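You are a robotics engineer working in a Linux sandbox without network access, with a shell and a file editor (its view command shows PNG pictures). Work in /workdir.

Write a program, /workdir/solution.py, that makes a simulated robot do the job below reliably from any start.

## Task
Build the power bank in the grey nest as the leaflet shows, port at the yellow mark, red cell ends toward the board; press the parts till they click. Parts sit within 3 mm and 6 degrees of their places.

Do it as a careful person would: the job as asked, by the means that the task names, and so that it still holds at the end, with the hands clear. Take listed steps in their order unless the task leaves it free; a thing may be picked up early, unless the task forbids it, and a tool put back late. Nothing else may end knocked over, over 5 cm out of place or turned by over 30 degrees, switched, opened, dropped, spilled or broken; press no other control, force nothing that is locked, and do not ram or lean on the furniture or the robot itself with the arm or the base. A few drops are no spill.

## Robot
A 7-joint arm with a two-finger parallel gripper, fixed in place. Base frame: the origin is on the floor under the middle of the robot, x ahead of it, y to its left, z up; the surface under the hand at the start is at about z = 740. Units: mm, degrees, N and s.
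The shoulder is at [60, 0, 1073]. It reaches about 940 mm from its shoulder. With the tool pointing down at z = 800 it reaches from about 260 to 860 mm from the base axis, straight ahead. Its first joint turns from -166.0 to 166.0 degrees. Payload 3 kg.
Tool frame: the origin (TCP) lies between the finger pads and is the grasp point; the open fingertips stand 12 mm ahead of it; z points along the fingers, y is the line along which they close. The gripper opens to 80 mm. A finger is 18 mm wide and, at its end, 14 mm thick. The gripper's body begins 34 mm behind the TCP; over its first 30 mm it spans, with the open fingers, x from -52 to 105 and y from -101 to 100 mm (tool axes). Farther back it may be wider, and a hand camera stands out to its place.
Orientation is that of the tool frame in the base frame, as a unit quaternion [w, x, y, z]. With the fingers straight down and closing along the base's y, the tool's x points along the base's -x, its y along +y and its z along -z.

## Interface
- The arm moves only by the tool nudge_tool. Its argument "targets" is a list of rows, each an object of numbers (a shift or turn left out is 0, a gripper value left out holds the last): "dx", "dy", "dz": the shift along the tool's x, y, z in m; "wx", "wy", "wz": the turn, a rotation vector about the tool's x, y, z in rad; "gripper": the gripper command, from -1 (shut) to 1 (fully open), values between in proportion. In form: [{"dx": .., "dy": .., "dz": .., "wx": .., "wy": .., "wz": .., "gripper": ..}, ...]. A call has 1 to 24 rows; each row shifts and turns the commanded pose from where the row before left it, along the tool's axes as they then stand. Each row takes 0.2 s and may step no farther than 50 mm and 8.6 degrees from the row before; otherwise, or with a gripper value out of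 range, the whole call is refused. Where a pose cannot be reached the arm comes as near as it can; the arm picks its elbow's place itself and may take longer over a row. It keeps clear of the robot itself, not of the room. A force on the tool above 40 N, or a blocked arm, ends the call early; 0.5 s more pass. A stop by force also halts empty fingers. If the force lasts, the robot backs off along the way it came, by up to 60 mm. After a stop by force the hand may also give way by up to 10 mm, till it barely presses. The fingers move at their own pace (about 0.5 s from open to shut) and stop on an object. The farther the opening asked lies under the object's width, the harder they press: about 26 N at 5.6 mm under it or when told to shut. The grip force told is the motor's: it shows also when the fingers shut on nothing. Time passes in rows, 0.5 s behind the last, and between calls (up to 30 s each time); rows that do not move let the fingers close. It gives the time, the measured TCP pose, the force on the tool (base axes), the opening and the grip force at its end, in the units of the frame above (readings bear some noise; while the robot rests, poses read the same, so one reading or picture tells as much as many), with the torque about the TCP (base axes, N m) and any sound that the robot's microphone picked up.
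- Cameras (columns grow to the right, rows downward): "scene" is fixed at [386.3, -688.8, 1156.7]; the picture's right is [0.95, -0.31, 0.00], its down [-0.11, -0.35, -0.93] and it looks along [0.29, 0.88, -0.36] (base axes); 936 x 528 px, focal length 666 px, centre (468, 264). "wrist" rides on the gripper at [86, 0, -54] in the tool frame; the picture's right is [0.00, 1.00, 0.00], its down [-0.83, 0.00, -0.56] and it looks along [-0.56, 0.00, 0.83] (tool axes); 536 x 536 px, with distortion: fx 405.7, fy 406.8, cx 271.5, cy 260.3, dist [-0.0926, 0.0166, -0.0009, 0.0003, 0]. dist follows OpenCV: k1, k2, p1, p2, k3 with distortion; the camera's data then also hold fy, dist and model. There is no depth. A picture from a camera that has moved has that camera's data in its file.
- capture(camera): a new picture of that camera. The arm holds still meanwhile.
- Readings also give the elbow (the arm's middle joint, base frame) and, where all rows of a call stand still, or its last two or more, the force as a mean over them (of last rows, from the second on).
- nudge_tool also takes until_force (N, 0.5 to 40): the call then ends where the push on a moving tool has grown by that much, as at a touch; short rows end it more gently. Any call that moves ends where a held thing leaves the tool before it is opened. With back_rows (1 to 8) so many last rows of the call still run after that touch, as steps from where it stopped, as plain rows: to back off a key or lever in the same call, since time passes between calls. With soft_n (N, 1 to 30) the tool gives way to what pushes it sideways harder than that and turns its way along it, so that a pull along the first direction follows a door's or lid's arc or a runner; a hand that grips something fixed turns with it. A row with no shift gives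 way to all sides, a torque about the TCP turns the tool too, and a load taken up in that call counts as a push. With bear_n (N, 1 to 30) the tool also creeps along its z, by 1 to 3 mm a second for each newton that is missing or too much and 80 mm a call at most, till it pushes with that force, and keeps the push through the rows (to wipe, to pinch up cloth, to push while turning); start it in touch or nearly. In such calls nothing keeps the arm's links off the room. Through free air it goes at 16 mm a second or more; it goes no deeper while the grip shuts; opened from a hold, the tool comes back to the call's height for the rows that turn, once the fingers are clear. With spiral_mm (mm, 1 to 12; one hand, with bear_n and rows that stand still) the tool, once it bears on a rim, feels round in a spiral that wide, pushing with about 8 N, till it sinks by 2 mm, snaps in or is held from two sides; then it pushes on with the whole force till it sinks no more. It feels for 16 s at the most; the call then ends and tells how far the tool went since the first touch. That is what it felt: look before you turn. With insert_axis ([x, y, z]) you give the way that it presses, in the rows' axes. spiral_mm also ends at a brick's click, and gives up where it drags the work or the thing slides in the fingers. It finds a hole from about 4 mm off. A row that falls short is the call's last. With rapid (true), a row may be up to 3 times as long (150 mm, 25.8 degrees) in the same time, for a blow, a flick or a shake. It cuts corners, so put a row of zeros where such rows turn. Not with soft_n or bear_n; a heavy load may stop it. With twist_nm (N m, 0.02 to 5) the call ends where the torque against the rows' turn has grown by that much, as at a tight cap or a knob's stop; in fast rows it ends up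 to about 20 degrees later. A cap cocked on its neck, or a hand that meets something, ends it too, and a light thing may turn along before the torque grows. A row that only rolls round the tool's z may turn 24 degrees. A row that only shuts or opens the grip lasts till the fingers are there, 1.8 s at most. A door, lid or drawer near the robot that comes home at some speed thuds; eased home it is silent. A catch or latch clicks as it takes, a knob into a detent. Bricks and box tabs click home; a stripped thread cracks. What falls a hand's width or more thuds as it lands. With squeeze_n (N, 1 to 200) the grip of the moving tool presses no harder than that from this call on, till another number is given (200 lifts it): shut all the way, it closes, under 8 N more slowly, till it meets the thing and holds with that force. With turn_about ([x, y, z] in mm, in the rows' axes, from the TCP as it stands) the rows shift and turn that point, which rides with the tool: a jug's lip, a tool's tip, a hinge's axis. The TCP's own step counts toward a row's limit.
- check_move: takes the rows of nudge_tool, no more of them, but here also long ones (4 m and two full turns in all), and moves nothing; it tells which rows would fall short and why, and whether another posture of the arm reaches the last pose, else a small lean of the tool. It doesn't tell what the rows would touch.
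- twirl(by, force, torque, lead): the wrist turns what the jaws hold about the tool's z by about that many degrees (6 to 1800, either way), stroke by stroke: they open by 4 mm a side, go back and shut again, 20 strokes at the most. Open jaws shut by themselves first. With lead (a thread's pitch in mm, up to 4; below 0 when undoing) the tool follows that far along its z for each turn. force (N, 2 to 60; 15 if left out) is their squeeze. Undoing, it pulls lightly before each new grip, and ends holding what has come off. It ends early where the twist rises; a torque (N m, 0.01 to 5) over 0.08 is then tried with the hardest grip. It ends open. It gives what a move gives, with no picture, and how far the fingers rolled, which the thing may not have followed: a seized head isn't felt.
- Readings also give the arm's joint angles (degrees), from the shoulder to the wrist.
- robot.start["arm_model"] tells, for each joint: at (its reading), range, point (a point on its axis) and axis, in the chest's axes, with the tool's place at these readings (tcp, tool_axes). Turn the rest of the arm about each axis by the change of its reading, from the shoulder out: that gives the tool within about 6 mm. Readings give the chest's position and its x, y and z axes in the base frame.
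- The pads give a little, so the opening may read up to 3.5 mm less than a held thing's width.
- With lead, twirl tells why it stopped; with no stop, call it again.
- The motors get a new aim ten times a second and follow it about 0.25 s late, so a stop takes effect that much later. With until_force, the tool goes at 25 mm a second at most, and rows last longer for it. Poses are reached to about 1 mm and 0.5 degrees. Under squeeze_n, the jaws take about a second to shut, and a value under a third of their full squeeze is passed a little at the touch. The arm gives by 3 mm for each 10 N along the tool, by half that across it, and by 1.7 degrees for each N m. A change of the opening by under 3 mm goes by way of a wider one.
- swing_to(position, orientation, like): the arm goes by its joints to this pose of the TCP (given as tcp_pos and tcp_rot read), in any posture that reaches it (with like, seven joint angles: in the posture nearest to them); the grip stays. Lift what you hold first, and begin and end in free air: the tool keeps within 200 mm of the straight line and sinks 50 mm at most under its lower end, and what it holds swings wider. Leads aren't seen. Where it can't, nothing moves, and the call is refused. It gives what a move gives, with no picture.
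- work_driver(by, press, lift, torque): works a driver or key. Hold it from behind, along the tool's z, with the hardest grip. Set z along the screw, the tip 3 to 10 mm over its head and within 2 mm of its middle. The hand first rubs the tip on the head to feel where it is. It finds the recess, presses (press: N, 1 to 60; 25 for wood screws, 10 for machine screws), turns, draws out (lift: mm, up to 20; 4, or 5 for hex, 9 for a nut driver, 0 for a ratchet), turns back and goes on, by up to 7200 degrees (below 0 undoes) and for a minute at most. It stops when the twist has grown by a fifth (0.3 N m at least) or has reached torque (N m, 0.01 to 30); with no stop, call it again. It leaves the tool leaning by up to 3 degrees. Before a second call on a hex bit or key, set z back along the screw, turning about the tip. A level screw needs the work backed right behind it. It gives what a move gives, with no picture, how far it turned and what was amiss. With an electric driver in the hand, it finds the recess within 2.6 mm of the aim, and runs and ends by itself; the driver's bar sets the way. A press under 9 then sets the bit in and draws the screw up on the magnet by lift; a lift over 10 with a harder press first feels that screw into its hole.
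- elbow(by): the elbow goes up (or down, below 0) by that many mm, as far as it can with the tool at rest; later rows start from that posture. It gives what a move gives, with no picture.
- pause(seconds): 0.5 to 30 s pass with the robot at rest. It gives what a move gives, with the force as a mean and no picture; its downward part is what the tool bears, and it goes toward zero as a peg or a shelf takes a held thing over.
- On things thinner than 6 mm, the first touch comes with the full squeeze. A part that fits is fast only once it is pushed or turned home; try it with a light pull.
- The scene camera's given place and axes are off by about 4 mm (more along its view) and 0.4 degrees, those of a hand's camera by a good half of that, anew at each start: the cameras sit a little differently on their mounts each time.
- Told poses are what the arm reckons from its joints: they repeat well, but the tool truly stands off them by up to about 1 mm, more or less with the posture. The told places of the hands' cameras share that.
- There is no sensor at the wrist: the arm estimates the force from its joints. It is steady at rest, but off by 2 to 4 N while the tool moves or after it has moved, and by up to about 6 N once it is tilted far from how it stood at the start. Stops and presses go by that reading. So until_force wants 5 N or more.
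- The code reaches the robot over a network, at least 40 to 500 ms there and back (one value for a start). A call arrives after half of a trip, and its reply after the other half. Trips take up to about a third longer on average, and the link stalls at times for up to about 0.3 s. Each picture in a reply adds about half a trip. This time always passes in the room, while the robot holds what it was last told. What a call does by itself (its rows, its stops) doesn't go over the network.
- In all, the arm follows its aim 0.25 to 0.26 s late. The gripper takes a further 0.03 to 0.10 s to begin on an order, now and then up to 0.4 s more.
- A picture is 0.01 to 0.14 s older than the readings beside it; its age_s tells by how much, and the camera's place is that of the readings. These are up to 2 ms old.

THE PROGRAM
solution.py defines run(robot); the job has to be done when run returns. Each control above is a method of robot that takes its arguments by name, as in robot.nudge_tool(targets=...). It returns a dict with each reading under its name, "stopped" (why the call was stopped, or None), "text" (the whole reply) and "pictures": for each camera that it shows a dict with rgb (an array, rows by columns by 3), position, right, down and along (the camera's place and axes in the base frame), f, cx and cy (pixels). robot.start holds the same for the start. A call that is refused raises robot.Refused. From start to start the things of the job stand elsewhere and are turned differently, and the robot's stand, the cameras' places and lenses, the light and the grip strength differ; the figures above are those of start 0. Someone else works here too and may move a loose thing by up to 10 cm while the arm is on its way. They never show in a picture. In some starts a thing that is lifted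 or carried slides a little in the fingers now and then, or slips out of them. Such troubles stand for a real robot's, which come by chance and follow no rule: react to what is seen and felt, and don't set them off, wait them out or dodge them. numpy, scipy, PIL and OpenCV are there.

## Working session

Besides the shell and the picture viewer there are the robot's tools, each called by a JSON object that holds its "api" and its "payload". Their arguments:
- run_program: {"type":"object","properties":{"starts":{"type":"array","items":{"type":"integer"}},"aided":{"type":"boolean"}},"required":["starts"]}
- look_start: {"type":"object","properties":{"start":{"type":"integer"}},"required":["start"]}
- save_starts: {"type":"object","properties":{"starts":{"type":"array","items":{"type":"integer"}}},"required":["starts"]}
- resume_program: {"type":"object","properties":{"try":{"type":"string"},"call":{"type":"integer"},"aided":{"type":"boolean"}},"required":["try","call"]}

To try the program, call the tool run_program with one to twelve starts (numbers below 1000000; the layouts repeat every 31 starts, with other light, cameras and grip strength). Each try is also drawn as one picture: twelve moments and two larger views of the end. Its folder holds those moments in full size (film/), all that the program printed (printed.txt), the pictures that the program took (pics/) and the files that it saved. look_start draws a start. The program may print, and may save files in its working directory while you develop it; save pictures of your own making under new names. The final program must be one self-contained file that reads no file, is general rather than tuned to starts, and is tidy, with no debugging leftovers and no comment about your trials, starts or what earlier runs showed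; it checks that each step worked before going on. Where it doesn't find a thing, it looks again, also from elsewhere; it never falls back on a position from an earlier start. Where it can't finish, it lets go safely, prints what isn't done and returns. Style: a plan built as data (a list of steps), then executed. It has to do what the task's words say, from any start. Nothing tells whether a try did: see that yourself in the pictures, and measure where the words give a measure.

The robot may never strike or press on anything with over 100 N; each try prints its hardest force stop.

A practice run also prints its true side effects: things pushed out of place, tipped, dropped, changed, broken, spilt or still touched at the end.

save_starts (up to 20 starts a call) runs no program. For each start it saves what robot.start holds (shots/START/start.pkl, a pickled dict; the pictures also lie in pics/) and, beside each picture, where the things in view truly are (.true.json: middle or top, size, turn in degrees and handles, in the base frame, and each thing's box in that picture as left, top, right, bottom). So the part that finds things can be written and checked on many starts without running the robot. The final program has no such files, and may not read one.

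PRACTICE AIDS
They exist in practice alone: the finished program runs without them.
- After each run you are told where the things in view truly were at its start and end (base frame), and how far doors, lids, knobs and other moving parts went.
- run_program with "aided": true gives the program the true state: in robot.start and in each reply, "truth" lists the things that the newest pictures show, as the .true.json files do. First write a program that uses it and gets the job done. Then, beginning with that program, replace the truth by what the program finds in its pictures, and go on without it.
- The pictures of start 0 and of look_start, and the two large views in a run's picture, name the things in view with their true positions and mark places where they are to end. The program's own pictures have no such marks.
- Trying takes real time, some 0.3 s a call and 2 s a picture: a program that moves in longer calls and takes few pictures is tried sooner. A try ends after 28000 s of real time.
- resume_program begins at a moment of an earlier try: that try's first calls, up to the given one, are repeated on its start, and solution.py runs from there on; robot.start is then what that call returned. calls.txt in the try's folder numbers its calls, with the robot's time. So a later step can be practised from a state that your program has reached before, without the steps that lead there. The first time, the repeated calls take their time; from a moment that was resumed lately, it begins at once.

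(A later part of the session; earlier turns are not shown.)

```bash
cd /workdir/dev; ls; cat build.sh; wc -l p*.py; cat p1_geom.py p2_parts.py
```

```text
a.png
a1.png
a18.png
b.png
ba.py
base.py
build.sh
ed.py
exp1.py
exp2.py
exp_base.py
m_scene_0.png
m_scene_1.png
m_scene_2.png
m_wrist_0.png
m_wrist_1.png
models_dev.py
mont.py
o18
off.py
old2
ov.py
p1_geom.py
p2_parts.py
p3_view.py
p4_find.py
p5_arm.py
p6_bench.py
p7_job.py
p9_dev.py
show.py
sol.py
summ.py
t1.py
t2.py
util.py
x.py
#!/bin/bash
cd /workdir/dev
cat p1_geom.py p2_parts.py p3_view.py p4_find.py p5_arm.py p6_bench.py p7_job.py > sol.py
cp sol.py ../solution.py
if [ "$1" != "final" ]; then
cat p9_dev.py >> ../solution.py
[ -n "$1" ] && cat "$1" >> ../solution.py
fi
python3 -c "import ast;ast.parse(open('../solution.py').read())"
  157 p1_geom.py
  198 p2_parts.py
  146 p3_view.py
  260 p4_find.py
  113 p5_arm.py
  223 p6_bench.py
  343 p7_job.py
   73 p9_dev.py
 1513 total
"""Builds the power bank in the nest.

The wrist camera finds the nest and the parts by fitting edge models to its pictures. Each step of PLAN picks a
part, measures it in the hand, lowers it into its seat, looks at it there and presses it home. A part that has
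been moved, has slipped or sits wrongly is looked for and taken again.
"""
from contextlib import suppress
from dataclasses import dataclass, replace
from itertools import islice, product

import cv2
import numpy as np
from scipy.spatial import ConvexHull
from scipy.spatial.transform import Rotation

# ---------------------------------------------------------------- poses (4 x 4, mm and degrees)

X, Y, Z = np.eye(3)
LEVEL = np.eye(4)


def pose(position=(0, 0, 0), rotation=None):
    T = np.eye(4)
    T[:3, 3] = position
    if rotation is not None:
        T[:3, :3] = rotation
    return T


def shift(x=0.0, y=0.0, z=0.0):
    return pose((x, y, z))


def raised(T, height):
    return shift(z=height) @ T


def turn(axis, degrees):
    return pose(rotation=Rotation.from_rotvec(np.radians(degrees) * np.asarray(axis, float)).as_matrix())


def inv(T):
    return pose(-T[:3, :3].T @ T[:3, 3], T[:3, :3].T)


def apply(T, points):
    return np.asarray(points, float) @ T[:3, :3].T + T[:3, 3]


def twist(vector):
    """The pose of six numbers: a shift and a rotation vector."""
    return pose(vector[:3], Rotation.from_rotvec(np.radians(vector[3:])).as_matrix())


def untwist(T):
    return np.r_[T[:3, 3], np.degrees(Rotation.from_matrix(T[:3, :3]).as_rotvec())]


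def heading(T):
    return np.degrees(np.arctan2(T[1, 0], T[0, 0]))


def wrap(degrees):
    return (degrees + 180) % 360 - 180


def unit(v):
    return v / (np.linalg.norm(v, axis=-1, keepdims=True) + 1e-12)


# ---------------------------------------------------------------- shapes made of convex bodies

def layer(x0, x1, y0, y1, z, radius=0.0, steps=3):
    """Corners of a level rectangle, rounded by radius."""
    points = []
    for k, (x, y) in enumerate([(x1 - radius, y1 - radius), (x0 + radius, y1 - radius),
                                (x0 + radius, y0 + radius), (x1 - radius, y0 + radius)]):
        for a in np.pi / 2 * (k + np.linspace(0, 1, steps + 1 if radius else 1)):
            points.append((x + radius * np.cos(a), y + radius * np.sin(a), z))
    return np.array(points)


def box(x0, x1, y0, y1, z0, z1, radius=0.0):
    return np.vstack([layer(x0, x1, y0, y1, z, radius) for z in (z0, z1)])


def lathe(x, y, profile, sides=20):
    """Corners of an upright round body; profile lists (radius, z)."""
    a = np.arange(sides) * 2 * np.pi / sides
    return np.vstack([np.c_[x + r * np.cos(a), y + r * np.sin(a), np.full(sides, z)] for r, z in profile])


class Convex:
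    def __init__(self, corners, colour):
        hull = ConvexHull(corners)
        self.corners, self.colour = corners, np.array(colour, float)
        _, first = np.unique(hull.equations.round(5), axis=0, return_index=True)
        self.planes = hull.equations[first]
        self.edges = [np.delete(face, k) for i, face in enumerate(hull.simplices)
                      for k, j in enumerate(hull.neighbors[i])
                      if i < j and hull.equations[i, :3] @ hull.equations[j, :3] < 0.99999]
        self.centre = (corners.min(0) + corners.max(0)) / 2
        self.radius = np.linalg.norm(corners - self.centre, axis=1).max()

    def span(self, origin, rays):
        """Where rays enter and leave the body."""
        slope = rays @ self.planes[:, :3].T
        t = -(self.planes[:, :3] @ origin + self.planes[:, 3]) / np.where(slope == 0, 1e-12, slope)
        return np.where(slope < 0, t, -1e9).max(1), np.where(slope < 0, 1e9, t).min(1)


class Shape:
    """Convex bodies, each given as (corners, colour, pocket, ...) with pockets as (corners, colour)."""

    def __init__(self, bodies):
        self.bodies = [(Convex(*b[:2]), [Convex(*p) for p in b[2:]]) for b in bodies]
        pieces = [c for body, pockets in self.bodies for c in (body, *pockets)]
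        starts = np.cumsum([0] + [len(c.corners) for c in pieces])
        self.corners = np.vstack([c.corners for c in pieces])
        self.edges = np.vstack([np.array(c.edges) + s for c, s in zip(pieces, starts)])
        self.low, self.high = self.corners.min(0), self.corners.max(0)
        self.centre = (self.low + self.high) / 2

    def trace(self, origin, rays):
        """Depth and colour of what rays meet first."""
        depth, colour = np.full(len(rays), np.inf), np.zeros_like(rays)
        directions = unit(rays)
        for body, pockets in self.bodies:
            offset = body.centre - origin
            i = np.flatnonzero(offset @ offset - (directions @ offset) ** 2 < body.radius ** 2)
            if not len(i):
                continue
            t, out = body.span(origin, rays[i])
            c = np.tile(body.colour, (len(i), 1))
            for pocket in pockets:
                t0, t1 = pocket.span(origin, rays[i])
                through = (t0 < t + 1e-3) & (t < t1)
                t[through], c[through] = t1[through] + 1e-3, pocket.colour
            hit = (t < out) & (t > 0) & (t < depth[i])
            depth[i[hit]], colour[i[hit]] = t[hit], c[hit]
        return depth, colour

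    def edge_points(self, spacing):
        """Points along all edges, as pairs of corner numbers and the share of the way between them."""
        length = np.linalg.norm(np.diff(self.corners[self.edges], axis=1)[:, 0], axis=1)
        ends = np.cumsum(length)
        at = np.arange(spacing / 2, ends[-1], spacing)
        k = np.searchsorted(ends, at)
        return self.edges[k], 1 - (ends[k] - at) / length[k]


def merged(scene):
    """One shape from several (shape, pose)."""
    return Shape([(apply(T, body.corners), body.colour, *[(apply(T, p.corners), p.colour) for p in pockets])
                  for shape, T in scene for body, pockets in shape.bodies])


# ---------------------------------------------------------------- what the things look like
# Each has z = 0 at its foot (the cell at its axis) and x toward its port end or red end.

GREEN, DARK_GREEN, BOARD_GREEN, MIRROR = (98, 122, 45), (30, 36, 20), (32, 78, 48), (45, 70, 55)
BLACK, VOID, GREY, STEEL, WHITE = (40, 40, 40), (5, 5, 5), (90, 90, 90), (135, 137, 135), (175, 175, 165)
YELLOW, RED, PURPLE, ORANGE, BLUE = (175, 140, 35), (135, 42, 38), (72, 52, 120), (155, 85, 42), (75, 130, 180)


def both_sides(corners):
    return [corners, corners * [1, -1, 1]]


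def along_x(profile, sides):
    return apply(turn(Y, 90), lathe(0, 0, profile, sides))


def shell_body(*levels):
    return np.vstack([layer(inset - 59.9, 59.9 - inset, inset - 26.4, 26.4 - inset, z, 3.9 - inset / 2)
                      for z, inset in levels])


BRACKETS = [half * [s, 1, 1] for s in (1, -1)
            for arm in (box(38.6, 67.7, 27.1, 34.2, 8, 17.4), box(60.6, 67.7, 5.1, 34.2, 8, 17.4))
            for half in both_sides(arm)]
NEST = Shape([(box(-83.6, 83.6, -47.7, 47.7, 0, 9.2), GREY), (box(72, 81.1, -26.1, 26.1, 8, 9.25), YELLOW),
              (box(-105.3, 105.3, -11.5, 11.5, 0, 3.4), GREY), *[(b, GREY) for b in BRACKETS]])
DIVIDERS = [np.vstack([box(20.2, 23.3, -22, 22, 2, 15), layer(21.5, 23.3, -22, 22, 17.7)]),
            np.vstack([box(-54, -50.3, -22, 22, 2, 15), layer(-54, -51.6, -22, 22, 17.7)])]
RIB = box(-40, 10, -1.4, 1.4, 2, 13.1)
LOWER = Shape([(shell_body((0, 1.6), (1.6, 0), (13.2, 0), (13.85, 0.65)), GREEN,
                (box(-57.6, 57.6, -24, 24, 2.95, 13.85, 2), GREEN)),
               (RIB, GREEN), *[(d, BLACK) for d in DIVIDERS],
               *[(b, colour) for mark, colour in [(box(4.75, 16.6, 5.25, 19.35, 2, 3), RED),
                                                  (box(6.7, 14.7, 11.3, 13.3, 2, 3.05), WHITE),
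                                                  (box(9.7, 11.7, 8.3, 16.3, 2, 3.05), WHITE),
                                                  (box(-44.7, -36.9, 11.4, 13.2, 2, 3), BLACK)]
                 for b in both_sides(mark)]])
CELL = Shape([(along_x([(9.6, -34.7), (10.4, -33.9), (10.4, 22.2)], 32), PURPLE),
              (along_x([(10.4, 22.2), (10.4, 33.7), (9.6, 34.5)], 32), RED),
              (along_x([(8.1, -34.75), (8.1, -34)], 16), (100, 105, 108))])
BOARD = Shape([(box(-15.5, 12.3, -21.9, 21.9, 0, 1.2, 1), BOARD_GREEN,
                *[(hole, BOARD_GREEN) for hole in both_sides(lathe(4.4, 16, [(2.15, -0.01), (2.15, 1.2)], 12))]),
               (box(1.5, 15.75, -6.95, 6.95, 1.2, 8.95), MIRROR), (box(1.5, 15.75, -6.95, 6.95, 8.95, 9.05), STEEL),
               (box(-12.05, -3.1, -8.4, 8.4, 1.2, 9.3), BLACK, (box(-9.3, -5.8, -5.3, 5.3, 3, 9.3), VOID)),
               (box(-11.5, -5.6, -19.5, -13.5, 1.2, 4.4), MIRROR), (box(-11.5, -5.6, -19.5, -13.5, 4.4, 4.5), STEEL),
               (lathe(-8.55, -16.5, [(1.55, 4.5), (1.55, 12.15)], 8), BLACK),
               (box(-12.9, -5.2, 12.05, 19.75, 1.2, 5.5), (60, 60, 62))])
DISPLAY = Shape([(box(-8.05, 8.05, -10.05, 10.05, 6, 13.8), (85, 88, 84)),
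                 (box(-8.05, 8.05, -10.05, 10.05, 13.8, 13.9), WHITE), (box(-6.5, 6.5, -8, 8, 13, 13.95), BLACK),
                 *[(box(-4, 4, y - 1.25, y + 1.25, 13, 14), BLUE) for y in (-5.3, -1.77, 1.77, 5.3)],
                 (box(-1.27, 1.27, -5, 5, 0, 6), (60, 55, 25))])
UPPER = Shape([(shell_body((4.8, 0), (17.2, 0), (18.4, 1.2)), GREEN,
                (box(25.85, 39.45, -8.33, 8.33, 4, 18.4), DARK_GREEN),
                (lathe(31.7, -16.55, [(4.15, 4), (4.15, 18.4)]), DARK_GREEN))])
BUTTON = Shape([(lathe(0, 0, [(6.5, 8.5), (6.5, 12.7), (5.8, 13.4)], 24), ORANGE),
                (lathe(0, 0, [(3.73, 0), (3.73, 8.5)], 16), ORANGE)])


def solid(*bodies):
    return [Convex(corners, GREY) for corners in bodies]


@dataclass
class Grip:
    """The pads close along axis on a width, centred on point; the fingertips go bite past it."""
    axis: np.ndarray
    width: float
    point: tuple
    bite: float
    cost: float = 0.0
    fitting: bool = True


@dataclass(eq=False)
class Kind:
    """A kind of part."""
    name: str
    colour: str
    patch: tuple                    # range of the area that shows its colour, in square mm
    shape: Shape
    solids: list                    # what the fingers must keep off
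    grips: list
    gap: float                      # how far above its seat it is already guided
    tumble: float                   # how far it may be tilted after a fall
    symmetries: tuple = (LEVEL,)
    rests: tuple = (LEVEL,)         # how it can lie on the table, the handiest first
    round_about: int = -1           # number of the axis about which it is round

    def __post_init__(self):
        corners = np.vstack([body.corners for body in self.solids])
        self.rests = [raised(R, -apply(R, corners)[:, 2].min()) for R in self.rests]
        self.size = np.linalg.norm(self.shape.high - self.shape.low)


KINDS = {kind.name: kind for kind in [
    Kind("lower shell", "green", (900, 14000), LOWER,
         solid(box(-60, 60, -26.5, 26.5, 0, 3), *both_sides(box(-60, 60, 24, 26.5, 0, 14)),
               box(57.5, 60, -26.5, 26.5, 0, 14), box(-60, -57.5, -26.5, 26.5, 0, 14), RIB, *DIVIDERS,
               *both_sides(lathe(44.4, 16, [(1.8, 3), (1.8, 12.8)], 6))),
         [Grip(Y, 53, (x, 0, 9), 5, abs(x) / 3, abs(x) < 20) for x in (0, -15, 15, -32, 32)], gap=1.0, tumble=28),
    Kind("upper shell", "green", (900, 14000), UPPER, solid(box(-60, 60, -26.5, 26.5, 0, 18.4)),
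         [Grip(Y, 53, (x, 0, 12), 5, abs(x) / 3, abs(x) < 20) for x in (0, -15, 15, -32, 32)], gap=1.0, tumble=28),
    Kind("cell", "purple", (250, 3500), CELL, solid(along_x([(10.5, -35), (10.5, 35)], 16)),
         [Grip(X, 70, (0, 0, 0), 0), Grip(X, 70, (0, 0, 0), -4, 30),
          *[Grip(Y, 21, (x, 0, 0), bite, 40 + abs(x) - 3 * bite, False) for x in (0, -18, 18) for bite in (5, 2)]],
         gap=7.0, tumble=40, symmetries=[turn(X, a) for a in range(0, 360, 3)], round_about=0),
    Kind("board", "dark green", (120, 2500), BOARD,
         solid(box(-15.5, 12.3, -22, 22, 0, 1.4), box(1.5, 15.8, -7, 7, 0, 9.2), box(-12, -3.1, -8.4, 8.4, 0, 9.3),
               box(-11.5, -5.6, -19.5, -13.5, 0, 4.5), box(-10.2, -7, -18.1, -14.9, 0, 12.2),
               box(-13, -5.2, 12, 19.8, 0, 5.5)),
         [Grip(Y, 14, (7.2, 0, 6.5), 2.0), Grip(X, 27.8, (1.9, 0, 6), 3.0, 30, False),
          Grip(Y, 44, (-1, 0, 0.7), 2.5, 40, False)], gap=5.0, tumble=55),
    Kind("display", "light blue", (50, 900), DISPLAY, solid(box(-8, 8, -10, 10, 6, 14), box(-1.3, 1.3, -5, 5, 0, 6)),
         [Grip(Y, 20, (0, 0, 11), 2), Grip(X, 16, (0, 0, 11), 2, 20, False)],
         gap=3.0, tumble=180, symmetries=(LEVEL, turn(Z, 180)),
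         rests=(LEVEL, turn(Y, 42), turn(X, 50), turn(Y, 90), turn(X, 90), turn(X, 180))),
    Kind("button", "orange", (40, 600), BUTTON,
         solid(lathe(0, 0, [(6.5, 8.5), (6.5, 13.5)], 12), lathe(0, 0, [(3.8, 0), (3.8, 8.5)], 8)),
         [Grip(turn(Z, a)[:3, 1], 13, (0, 0, 11), 1.8) for a in range(0, 180, 15)],
         gap=4.0, tumble=180, symmetries=[turn(Z, a) for a in range(0, 360, 15)],
         rests=(LEVEL, turn(Y, 72), turn(Y, 90), turn(Y, 180)), round_about=2),
]}

# ---------------------------------------------------------------- the plan


@dataclass
class Step:
    """Put a part into a free one of seats (in the lower shell's frame) and press it home.

    presses lists (point of the part, mm of overtravel); later ones are made only if the earlier did not do it.
    """
    label: str
    kind: Kind
    seats: list
    presses: list
    proud: float = 0.0      # how high the part stands before it is pressed
    clicks: bool = True


SHELL_IN_NEST = shift(z=9.6)
CELL_SEATS = [shift(-15.05, y, 13.3) for y in (12.4, -12.4)]
CELL_PRESSES = [((0, 0, 10.5), 12), ((-15, 0, 10.5), 16), ((15, 0, 10.5), 16)]
PLAN = [
    Step("lower shell into the nest", KINDS["lower shell"], [LEVEL],
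         [((-15, 0, 13.1), 7), ((-5, 0, 13.1), 12)], clicks=False),
    Step("first cell", KINDS["cell"], CELL_SEATS, CELL_PRESSES, proud=6.7),
    Step("second cell", KINDS["cell"], CELL_SEATS, CELL_PRESSES, proud=6.7),
    Step("circuit board", KINDS["board"], [shift(40.1, 0, 6)], [((6, 0, 9.1), 9), ((6, 0, 9.1), 14)], clicks=False),
    Step("display module", KINDS["display"], [shift(32.55, 0, 9.3)], [((1, 0, 14), 11), ((1, 0, 14), 16)], proud=3.0),
    Step("upper shell", KINDS["upper shell"], [shift(0, 0, 9.9)],
         [((0, 0, 18.4), 13), ((0, 0, 18.4), 17), ((-30, 0, 18.4), 17), ((12, 0, 18.4), 17)], proud=1.0),
    Step("push button", KINDS["button"], [shift(31.7, -16.55, 19.7)], [((0, 0, 13.4), 11), ((0, 0, 13.4), 16)], proud=1.0),
]

# ---------------------------------------------------------------- the hand (tool frame)

DOWN = pose(rotation=np.diag([-1.0, 1, -1]))
MOUNT = shift(85.7, 0, -54.9) @ turn(Y, -34.2) @ turn(Z, 90)
TIP = 12.0
RELEASE = 3.2   # how much wider than a part the fingers open inside the build


def surface(corners, spacing):
    """Points all over a body given by two layers of four corners."""
    sides = corners[1] - corners[0], corners[3] - corners[0], corners[4] - corners[0]
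    u, v, w = np.meshgrid(*[np.linspace(0, 1, int(np.linalg.norm(s) / spacing) + 2) for s in sides])
    outer = (u % 1 == 0) | (v % 1 == 0) | (w % 1 == 0)
    u, v, w = u[outer, None], v[outer, None], w[outer, None]
    low, high = [(c[0] * (1 - u) + c[1] * u) * (1 - v) + (c[3] * (1 - u) + c[2] * u) * v
                 for c in (corners[:4], corners[4:])]
    return low * (1 - w) + high * w


FINGER_SHANK = np.vstack([layer(-9, 9, 8, 15.5, -5), layer(-10.5, 10.5, 10, 28, -25)])
FINGER_POINTS = np.vstack([surface(box(-9, 9, 0, 14.8, -5, TIP), 2.5), surface(FINGER_SHANK, 6),
                           surface(box(-10.5, 10.5, 0, 28, -36, -25), 8)])
BODY_POINTS = np.vstack([surface(np.vstack([layer(-22, 22, -101, 101, -34), layer(-32, 32, -101, 101, -120)]), 16),
                         surface(box(-52, -25, -50, 50, -105, -56), 16),
                         apply(MOUNT, surface(box(-14, 14, -14, 14, -28, 3), 12)),
                         surface(box(-75, 75, -75, 75, -270, -125), 50)])
FINGER = Shape([(b, (58, 58, 58)) for b in (box(-9, 9, -0.1, 8.3, -5.6, 11.3), box(-9, 9, 8.3, 15.5, -5.6, 11.3),
                                            FINGER_SHANK, box(-11, 11, 13, 30, -45, -22))])


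def hand_points(opening):
    return np.vstack([*both_sides(FINGER_POINTS + Y * opening / 2), BODY_POINTS])


def swung(in_hand, degrees):
    """A held part's pose in the tool after a swing about the line between the pads."""
    return shift(z=7) @ turn(Y, degrees) @ shift(z=-7) @ in_hand


def fingers(tool, opening):
    return [(FINGER, tool @ side @ shift(y=opening / 2)) for side in (np.eye(4), turn(Z, 180))]
```

```bash
cd /workdir/dev; cat p3_view.py p4_find.py
```

```text
# ---------------------------------------------------------------- pictures

TABLE_Z = 740.0
TABLE_COLOUR = np.array([65.0, 88.0, 108.0])
CHROMA = np.eye(3) - 0.8 / 3


def sample(image, pixels):
    p = pixels.astype(np.float32)
    return cv2.remap(image, p[..., 0], p[..., 1], cv2.INTER_LINEAR, borderMode=cv2.BORDER_REPLICATE)


def tone(colours):
    level = colours.mean(-1, keepdims=True) + 15
    return np.concatenate([(colours + 15) / level, 0.35 * np.log(level)], axis=-1)


def unlikeness(a, b):
    return np.minimum(np.linalg.norm(tone(a) - tone(b), axis=-1), 0.45)


class View:
    """A picture without lens distortion, balanced so that the table has its usual colour."""

    def __init__(self, picture):
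        rgb = picture["rgb"]
        self.f = picture["f"]
        self.size = np.array(rgb.shape[1::-1]) + 40
        self.middle = self.size / 2
        lens = np.array([[self.f, 0, picture["cx"]], [0, picture.get("fy", self.f), picture["cy"]], [0, 0, 1]])
        ideal = np.array([[self.f, 0, self.middle[0]], [0, self.f, self.middle[1]], [0, 0, 1]])
        u, v = cv2.initUndistortRectifyMap(lens, np.array(picture.get("dist", np.zeros(5))), None, ideal,
                                           tuple(map(int, self.size)), cv2.CV_32FC1)
        self.valid = (u > 1) & (v > 1) & (u < rgb.shape[1] - 2) & (v < rgb.shape[0] - 2)
        self.valid[[0, -1]] = self.valid[:, [0, -1]] = False
        image = cv2.remap(rgb.astype(np.float32), u, v, cv2.INTER_CUBIC, borderMode=cv2.BORDER_REPLICATE)
        r, g, b = cv2.blur(image, (5, 5))[::4, ::4].reshape(-1, 3).T
        table = (b > 1.25 * r) & (g > 1.12 * r) & (b > 1.03 * g) & (b > 35)
        if table.sum() > 300:
            image *= (TABLE_COLOUR / [np.median(c[table]) for c in (r, g, b)]).astype(np.float32)
        self.image = cv2.GaussianBlur(np.maximum(image, 0), (0, 0), 0.6)
        axes = Rotation.from_matrix(np.c_[picture["right"], picture["down"], picture["along"]]).as_matrix()
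        self.told = pose(picture["position"], axes)
        self.camera = self.told
        self.hand = []
        self.surprise = unlikeness(self.image, TABLE_COLOUR).astype(np.float32)

    def project(self, points):
        p = apply(inv(self.camera), points)
        return self.f * p[..., :2] / np.maximum(p[..., 2:], 1e-3) + self.middle

    def rays(self, pixels):
        return np.c_[(pixels - self.middle) / self.f, np.ones(len(pixels))] @ self.camera[:3, :3].T

    def on_level(self, pixels, z):
        rays = self.rays(np.atleast_2d(pixels))
        return self.camera[:3, 3] + rays * ((z - self.camera[2, 3]) / np.minimum(rays[:, 2:], -1e-3))

    def inside(self, pixels):
        p = np.clip(np.round(pixels), 0, self.size - 1).astype(int)
        return self.valid[p[..., 1], p[..., 0]]

    def covered(self, scene, rim):
        """Mask of the pixels that the (shape, pose) in scene take up, widened by rim pixels."""
        mask = np.zeros(self.valid.shape, np.uint8)
        for shape, T in scene:
            for body, _ in shape.bodies:
                corners = apply(T, body.corners)
                corners = corners[apply(inv(self.camera), corners)[:, 2] > 10]
                if len(corners) > 2:
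                    cv2.fillConvexPoly(mask, cv2.convexHull(self.project(corners).astype(np.int32)), 1)
        return cv2.dilate(mask, np.ones((rim, rim), np.uint8)) > 0

    def render(self, scene, pixels):
        """Depth, expected colour and number of the (shape, pose) in scene seen at pixels; the hand comes last."""
        rays = self.rays(pixels)
        depth, owner = np.full(len(rays), 1e6), np.full(len(rays), -1)
        colour = np.tile(TABLE_COLOUR, (len(rays), 1))
        for k, (shape, T) in enumerate(list(scene) + self.hand):
            d, c = shape.trace(apply(inv(T), self.camera[:3, 3]), rays @ T[:3, :3])
            hit = d < depth
            depth[hit], colour[hit], owner[hit] = d[hit], c[hit], k
        return depth, colour, owner

    def expect(self, scene):
        """Notes how unlike the known scene each pixel is."""
        grid = np.stack(np.meshgrid(*[np.arange(0.5, n, 2) for n in self.size]), -1)
        colour = self.render(scene, grid.reshape(-1, 2))[1].reshape(*grid.shape[:2], 3)
        backdrop = cv2.resize(colour, tuple(map(int, self.size)), interpolation=cv2.INTER_LINEAR)
        self.surprise = unlikeness(self.image, backdrop).astype(np.float32)


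class Outline:
    """The edges of a shape that stand out in a view, with the step in colour expected across each."""

    def __init__(self, view, shape, T, others=(), clearance=2.0):
        distance = np.linalg.norm(apply(T, shape.centre) - view.camera[:3, 3])
        pairs, share = shape.edge_points(2.5 * distance / view.f)
        a, b = shape.corners[pairs[:, 0]], shape.corners[pairs[:, 1]]
        points = a + share[:, None] * (b - a)
        world = apply(T, points)
        pixels = view.project(world)
        along = view.project(apply(T, points + 0.05 * unit(b - a))) - pixels
        normals = unit(along)[:, ::-1] * [1, -1]
        depth = apply(inv(view.camera), world)[:, 2]
        i = np.flatnonzero(view.inside(pixels) & (depth > 20))
        scene = [(shape, T), *others]

        def sides(offset):
            both = np.vstack([pixels[i] - offset * normals[i], pixels[i] + offset * normals[i]])
            return [x.reshape(2, len(i), *x.shape[1:]) for x in view.render(scene, both)]

        d, c, owner = sides(0.08)
        step = (c[1] - c[0]) @ CHROMA
        keep = ((np.abs(d - depth[i]) < 1.5) & (owner == 0)).any(0) & (np.linalg.norm(step, axis=1) > 7)
        i, c, step = i[keep], c[:, keep], step[keep]
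        _, wide, _ = sides(clearance)
        keep = np.linalg.norm((wide - c) @ CHROMA, axis=2).max(0) < 0.5 * np.linalg.norm(step, axis=1)
        i = i[keep]
        self.view, self.step = view, step[keep]
        self.points, self.normals, self.pairs, self.share = points[i], normals[i], pairs[i], share[i]

    def search(self, T, reach):
        """Finds each edge within reach pixels of where the pose T puts it."""
        pixels = self.view.project(apply(T, self.points))
        offsets = np.arange(-reach - 1.5, reach + 1.51, 0.5)
        across = pixels[:, None] + offsets[None, :, None] * self.normals[:, None]
        side = self.normals[:, None, ::-1] * [1, -1]
        profile = sum(sample(self.view.image, across + k * side) for k in (-1, 0, 1)) / 3
        change = (profile[:, 4:] - profile[:, :-4]) @ CHROMA
        size = np.linalg.norm(self.step, axis=1)
        slope = np.einsum("nkc,nc->nk", change, self.step / size[:, None])
        likeness = slope / (np.linalg.norm(change, axis=2) + 1e-6)
        mid = slope[:, 1:-1]
        peak = (mid >= slope[:, :-2]) & (mid > slope[:, 2:]) & (likeness[:, 1:-1] > 0.6)
        strength = np.minimum(mid / size[:, None], 0.6)
        merit = np.where(peak, strength * (1 - 0.5 * (offsets[3:-3] / reach) ** 2), 0)
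        n, k = np.arange(len(pixels)), merit.argmax(1)
        left, top, right = slope[n, k], slope[n, k + 1], slope[n, k + 2]
        found = offsets[k + 3] + 0.25 * np.clip((right - left) / (2 * top - left - right + 1e-6), -1, 1)
        self.targets = pixels + found[:, None] * self.normals
        seen = (merit[n, k] > 0.1) & (top > 2.5) & self.view.inside(self.targets)
        self.weights = seen * np.clip(top / 15, 0.3, 1)

    def errors(self, T):
        return ((self.view.project(apply(T, self.points)) - self.targets) * self.normals).sum(1)


def robust(errors, scale):
    return 1 / (1 + (errors / scale) ** 2)


def solve(errors_of, weights, spread, x, scale):
    """A few robust Gauss-Newton steps; spread says how far each unknown is expected to be from zero."""
    for _ in range(4):
        errors = errors_of(x)
        slopes = np.stack([errors_of(x + 0.01 * d) - errors for d in np.eye(len(x))], axis=1) / 0.01
        w = weights * robust(errors, scale)
        x = x - np.linalg.solve(slopes.T @ (w[:, None] * slopes) + np.diag(spread ** -2.0),
                                slopes.T @ (w * errors) + x / spread ** 2)
    return x


def evidence(outlines):
    """Weights of the edge points; the errors of one view go together, so their sum is limited."""
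    return np.concatenate([o.weights * min(8, 500 / max(o.weights.sum(), 1)) for o in outlines])


def agreement(outlines, T):
    """Share of the edges that lie where T puts them; it is low if those of any one direction do not."""
    shares = []
    for o in outlines:
        hits = o.normals[(o.weights > 0) & (np.abs(o.errors(T)) < 1)]
        shares.append(np.sqrt(np.linalg.det(hits.T @ hits + np.eye(2))
                              / np.linalg.det(o.normals.T @ o.normals + 3 * np.eye(2))))
    return np.average(shares, weights=[len(o.points) for o in outlines])


def fit(views, shape, T, spread, others=(), axes=LEVEL, reaches=(6, 3, 2), start=None):
    """Moves a shape from T till its edges lie on the pictures'; spread holds six freedoms along axes.

    Returns the pose and the share of the edges that agree with it.
    """
    pivot = pose(apply(T, shape.centre), axes[:3, :3])
    rest = inv(pivot) @ T

    def moved(x):
        return pivot @ twist(x) @ rest

    x = np.zeros(6) if start is None else untwist(inv(pivot) @ start @ inv(rest))
    for reach in reaches:
        outlines = [o for o in (Outline(v, shape, moved(x), others) for v in views) if len(o.points)]
        if not outlines:
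            return T, 0.0
        for o in outlines:
            o.search(moved(x), reach)
        x = solve(lambda x: np.concatenate([o.errors(moved(x)) for o in outlines]),
                  evidence(outlines), np.array(spread, float), x, reach / 4)
    return moved(x), agreement(outlines, moved(x))


def calibrate(views, nest):
    """Finds the nest and the camera's error on its mount from views all round the nest."""
    spread = np.array([20, 20, 0.7, 0.1, 0.1, 10, 3, 3, 6, 0.4, 0.4, 0.4])
    x = np.zeros(12)

    def settle(x):
        for view in views:
            view.camera = view.told @ twist(x[6:])
        return nest @ twist(x[:6])

    for reach in (20, 12, 7, 4, 3, 2):
        T = settle(x)
        outlines = [o for o in (Outline(v, NEST, T) for v in views) if len(o.points)]
        for o in outlines:
            o.search(T, reach)
        x = solve(lambda x: np.concatenate([o.errors(T) for T in [settle(x)] for o in outlines]),
                  evidence(outlines), spread, x, reach / 4)
    return settle(x), twist(x[6:]), agreement(outlines, settle(x))


def match(view, shape, T, slack, others=()):
    """Slides the shape's picture by up to slack mm.

    Returns how much of the view it explains that the known scene does not, and where its centre then appears.
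    """
    centre = apply(T, shape.centre)
    corners = view.project(apply(T, shape.corners))
    low, high = corners.min(0), corners.max(0)
    step = np.sqrt(np.prod(high - low) / 350)
    pixels = np.stack(np.meshgrid(*[np.arange(a + step / 2, b, step) for a, b in zip(low, high)]), -1).reshape(-1, 2)
    _, colour, owner = view.render([(shape, T), *others], pixels)
    own = (owner == 0) & view.inside(pixels)
    if own.sum() < 20:
        return -1.0, centre
    scale = view.f / np.linalg.norm(centre - view.camera[:3, 3])
    slides = scale * slack * np.stack(np.meshgrid(*[np.linspace(-1, 1, 13)] * 2), -1).reshape(-1, 2)
    slid = slides[:, None] + pixels[own]
    gain = (sample(view.surprise, slid) - unlikeness(sample(view.image, slid), colour[own])).sum(1)
    return gain.max() * (step / scale) ** 2, view.on_level(view.project(centre) + slides[gain.argmax()], centre[2])[0]


def colour_mask(view, name):
    r, g, b = np.moveaxis(view.image + 4, -1, 0)
    mask = {
        "green": lambda: (b < 0.72 * g) & (r > 0.62 * g) & (r < 0.98 * g),
        "dark green": lambda: (r < 0.72 * g) & (b < 0.9 * g) & (b > r),
        "purple": lambda: (r > 1.04 * g) & (b > 1.3 * g),
        "orange": lambda: (g < 0.72 * r) & (g > 0.42 * r) & (b < 0.75 * g),
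        "yellow": lambda: (g < 0.95 * r) & (g > 0.7 * r) & (b < 0.55 * g),
        "light blue": lambda: (g - cv2.medianBlur(np.clip(g, 0, 255).astype(np.uint8), 61) > 18) & (b > 0.85 * g),
        "white": lambda: (r > 85) & (b < 1.12 * r) & (b > 0.72 * r) & (g < 1.15 * r),
        "black": lambda: (g < 52) & (b < 1.25 * r) & (b > 0.85 * r) & (g < 1.2 * r),
        "table": lambda: (b > 1.25 * r) & (b > 1.08 * g) & (g > 1.1 * r),
    }[name]()
    return mask & view.valid & ~view.covered(view.hand, 9)


def blobs(view, name, z, smallest, largest, hidden=()):
    """Outlines, on the level z, of the patches of a colour whose area in square mm lies in a range."""
    mask = (colour_mask(view, name) & (cv2.erode(view.surprise, np.ones((3, 3))) > 0.14)
            & ~view.covered(hidden, 5)).astype(np.uint8)
    mask = cv2.morphologyEx(mask, cv2.MORPH_CLOSE, np.ones((5, 5), np.uint8))
    found = []
    for contour in cv2.findContours(mask, cv2.RETR_EXTERNAL, cv2.CHAIN_APPROX_NONE)[0]:
        if cv2.contourArea(contour) > 8:
            outline = view.on_level(contour[:, 0].astype(float), z)[:, :2].astype(np.float32)
            if smallest < cv2.contourArea(outline) < largest and np.linalg.norm(outline.mean(0)) < 1150:
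                found.append(outline)
    return found


def middle_of(outline):
    return np.array(cv2.minAreaRect(outline)[0])


def spots_of(view, kind, hidden):
    """Where the view shows a kind's colour that the known scene does not explain."""
    z = TABLE_Z + 10
    return [np.array([*middle_of(outline), z]) for outline in blobs(view, kind.colour, z, *kind.patch, hidden)]


def crossing(views, points):
    """Where the lines of sight through points come nearest to each other."""
    A = 0.005 * np.outer(Z, Z)
    b = A @ points[0]
    for view, point in zip(views, points):
        sight = unit(point - view.camera[:3, 3])
        across = np.eye(3) - np.outer(sight, sight)
        A, b = A + across, b + across @ point
    return np.linalg.solve(A, b)


def distinct(kind, attitudes, spacing):
    """A choice of the attitudes that differ by spacing degrees, as far as a part of this kind can tell."""
    turns = Rotation.from_matrix(np.array(attitudes)[:, :3, :3])
    same = Rotation.from_matrix(np.array(kind.symmetries)[:, :3, :3])
    quaternions, free, chosen = turns.as_quat(), np.ones(len(attitudes), bool), []
    while free.any():
        k = free.argmax()
        chosen.append(attitudes[k])
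        free &= np.abs(quaternions @ (turns[k] * same).as_quat().T).max(1) < np.cos(np.radians(spacing) / 2)
    return chosen


def lying(kind, rests):
    return distinct(kind, [turn(Z, yaw) @ rest for rest in rests for yaw in range(0, 360, 15)], 12)


def fallen(kind):
    turns = Rotation.random(20000, random_state=0).as_matrix()
    turns = turns[np.argsort(-turns[:, 2, 2])]
    return distinct(kind, [pose(rotation=R) for R in turns if R[2, 2] >= np.cos(np.radians(kind.tumble))],
                    9 + 480 / kind.size)


@dataclass(eq=False)
class Part:
    """A loose part; flat tells that it lies on the bare table."""
    kind: Kind
    pose: np.ndarray
    flat: bool = True
    agrees: float = 0.0     # share of its edges seen when it was found
    merit: float = 0.0

    @property
    def centre(self):
        return apply(self.pose, self.kind.shape.centre)


def fit_part(views, kind, T, spread, others, axes=LEVEL, **options):
    """fit() for a part: a round one is kept from spinning about its own axis."""
    found, agrees = fit(views, kind.shape, T, spread, others, axes, **options)
    if kind.round_about >= 0:
        axis = np.eye(3)[kind.round_about]
        found = found @ turn(axis, -untwist(inv(T) @ found)[3:] @ axis)
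    return found, agrees


def locate(views, kind, middle, attitudes, flat, others):
    """The part that best explains the views, of some attitudes near a middle point."""
    shape, tried = kind.shape, []
    for attitude in attitudes:
        centre = apply(attitude, shape.centre)
        T = pose([*middle[:2], TABLE_Z + centre[2] if flat else middle[2]] - centre) @ attitude
        gains, points = zip(*[match(view, shape, T, 4 + kind.size / 10) for view in views])
        found = np.mean(points, axis=0) if flat else crossing(views, points)
        tried.append((sum(gains), pose(found - apply(T, shape.centre)) @ T))
    tried.sort(key=lambda t: -t[0])
    spread = (10, 10, 0.6, 0.2, 0.2, 15) if flat else (10, 10, 10, 15, 15, 15)
    parts = [Part(kind, tried[0][1])]
    for gain, T in tried[:4 * len(views)]:
        if gain > 0.5 * tried[0][0]:
            T, agrees = fit_part(views, kind, T, spread, others, reaches=(8, 8, 5, 3, 2)[flat:])
            merit = agrees * sum(match(view, shape, T, 0.3, others)[0] for view in views)
            parts.append(Part(kind, T, flat, agrees, merit))
    return max(parts, key=lambda part: part.merit)


def lookalikes(colour):
    return [kind for kind in KINDS.values() if kind.colour == colour]


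def find_nest(views, hidden):
    best, most = None, 0.0
    for view in views:
        for outline in blobs(view, "yellow", TABLE_Z + 9, 200, 900, hidden):
            _, _, axes = np.linalg.svd(outline - outline.mean(0), full_matrices=False)
            for flip in (0, 180):
                T = (shift(*middle_of(outline), TABLE_Z) @ turn(Z, flip + np.degrees(np.arctan2(*axes[1, ::-1])))
                     @ shift(-76.5))
                T, agrees = fit([view], NEST, T, (10, 10, 3, 0.2, 0.2, 10), reaches=(12, 8, 5, 3, 2))
                merit = agrees * match(view, NEST, T, 0.3)[0]
                if agrees > 0.5 and merit > most:
                    best, most = T, merit
    return None if best is None else shift(*best[:2, 3], TABLE_Z) @ turn(Z, heading(best))


def find_leaflet(views):
    """The leaflet's stand as a list of one (shape, pose) or none, from where its white sheet meets the table."""
    points = []
    for view in views:
        white = cv2.morphologyEx(colour_mask(view, "white").astype(np.uint8), cv2.MORPH_OPEN, np.ones((3, 3)))
        _, labels, stats, _ = cv2.connectedComponentsWithStats(white)
        sheet = (stats[labels, cv2.CC_STAT_AREA] > 1500) & (labels > 0)
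        rows, columns = np.nonzero(sheet[6:] & ~sheet[5:-1] & colour_mask(view, "table")[:-6])
        points.append(view.on_level(np.c_[columns, rows + 5.5], TABLE_Z)[:, :2])
    points = np.vstack(points)
    points = points[np.linalg.norm(points, axis=1) < 1300]
    if len(points) < 60:
        return []
    best = np.zeros(len(points), bool)
    for a, b in points[np.random.default_rng(0).integers(len(points), size=(500, 2))]:
        near = np.abs((points - a) @ (unit(b - a)[::-1] * [1, -1])) < 3
        if np.linalg.norm(b - a) > 120 and near.sum() > best.sum():
            best = near
    if best.sum() < 60:
        return []
    centre = points[best].mean(0)
    away = np.linalg.svd(points[best] - centre, full_matrices=False)[2][1]
    T = shift(*centre, TABLE_Z) @ turn(Z, np.degrees(np.arctan2(*(away * np.sign(away @ centre))[::-1])))
    left, right = np.percentile((points[best] - centre) @ T[:2, 1], [0.5, 99.5])
    left, right = min(left, right - 420) - 5, max(right, left + 420) + 5
    return [(Shape([(np.vstack([layer(-1, 195, left, right, 0), layer(133, 140, left, right, 267)]), WHITE)]), T)]
```

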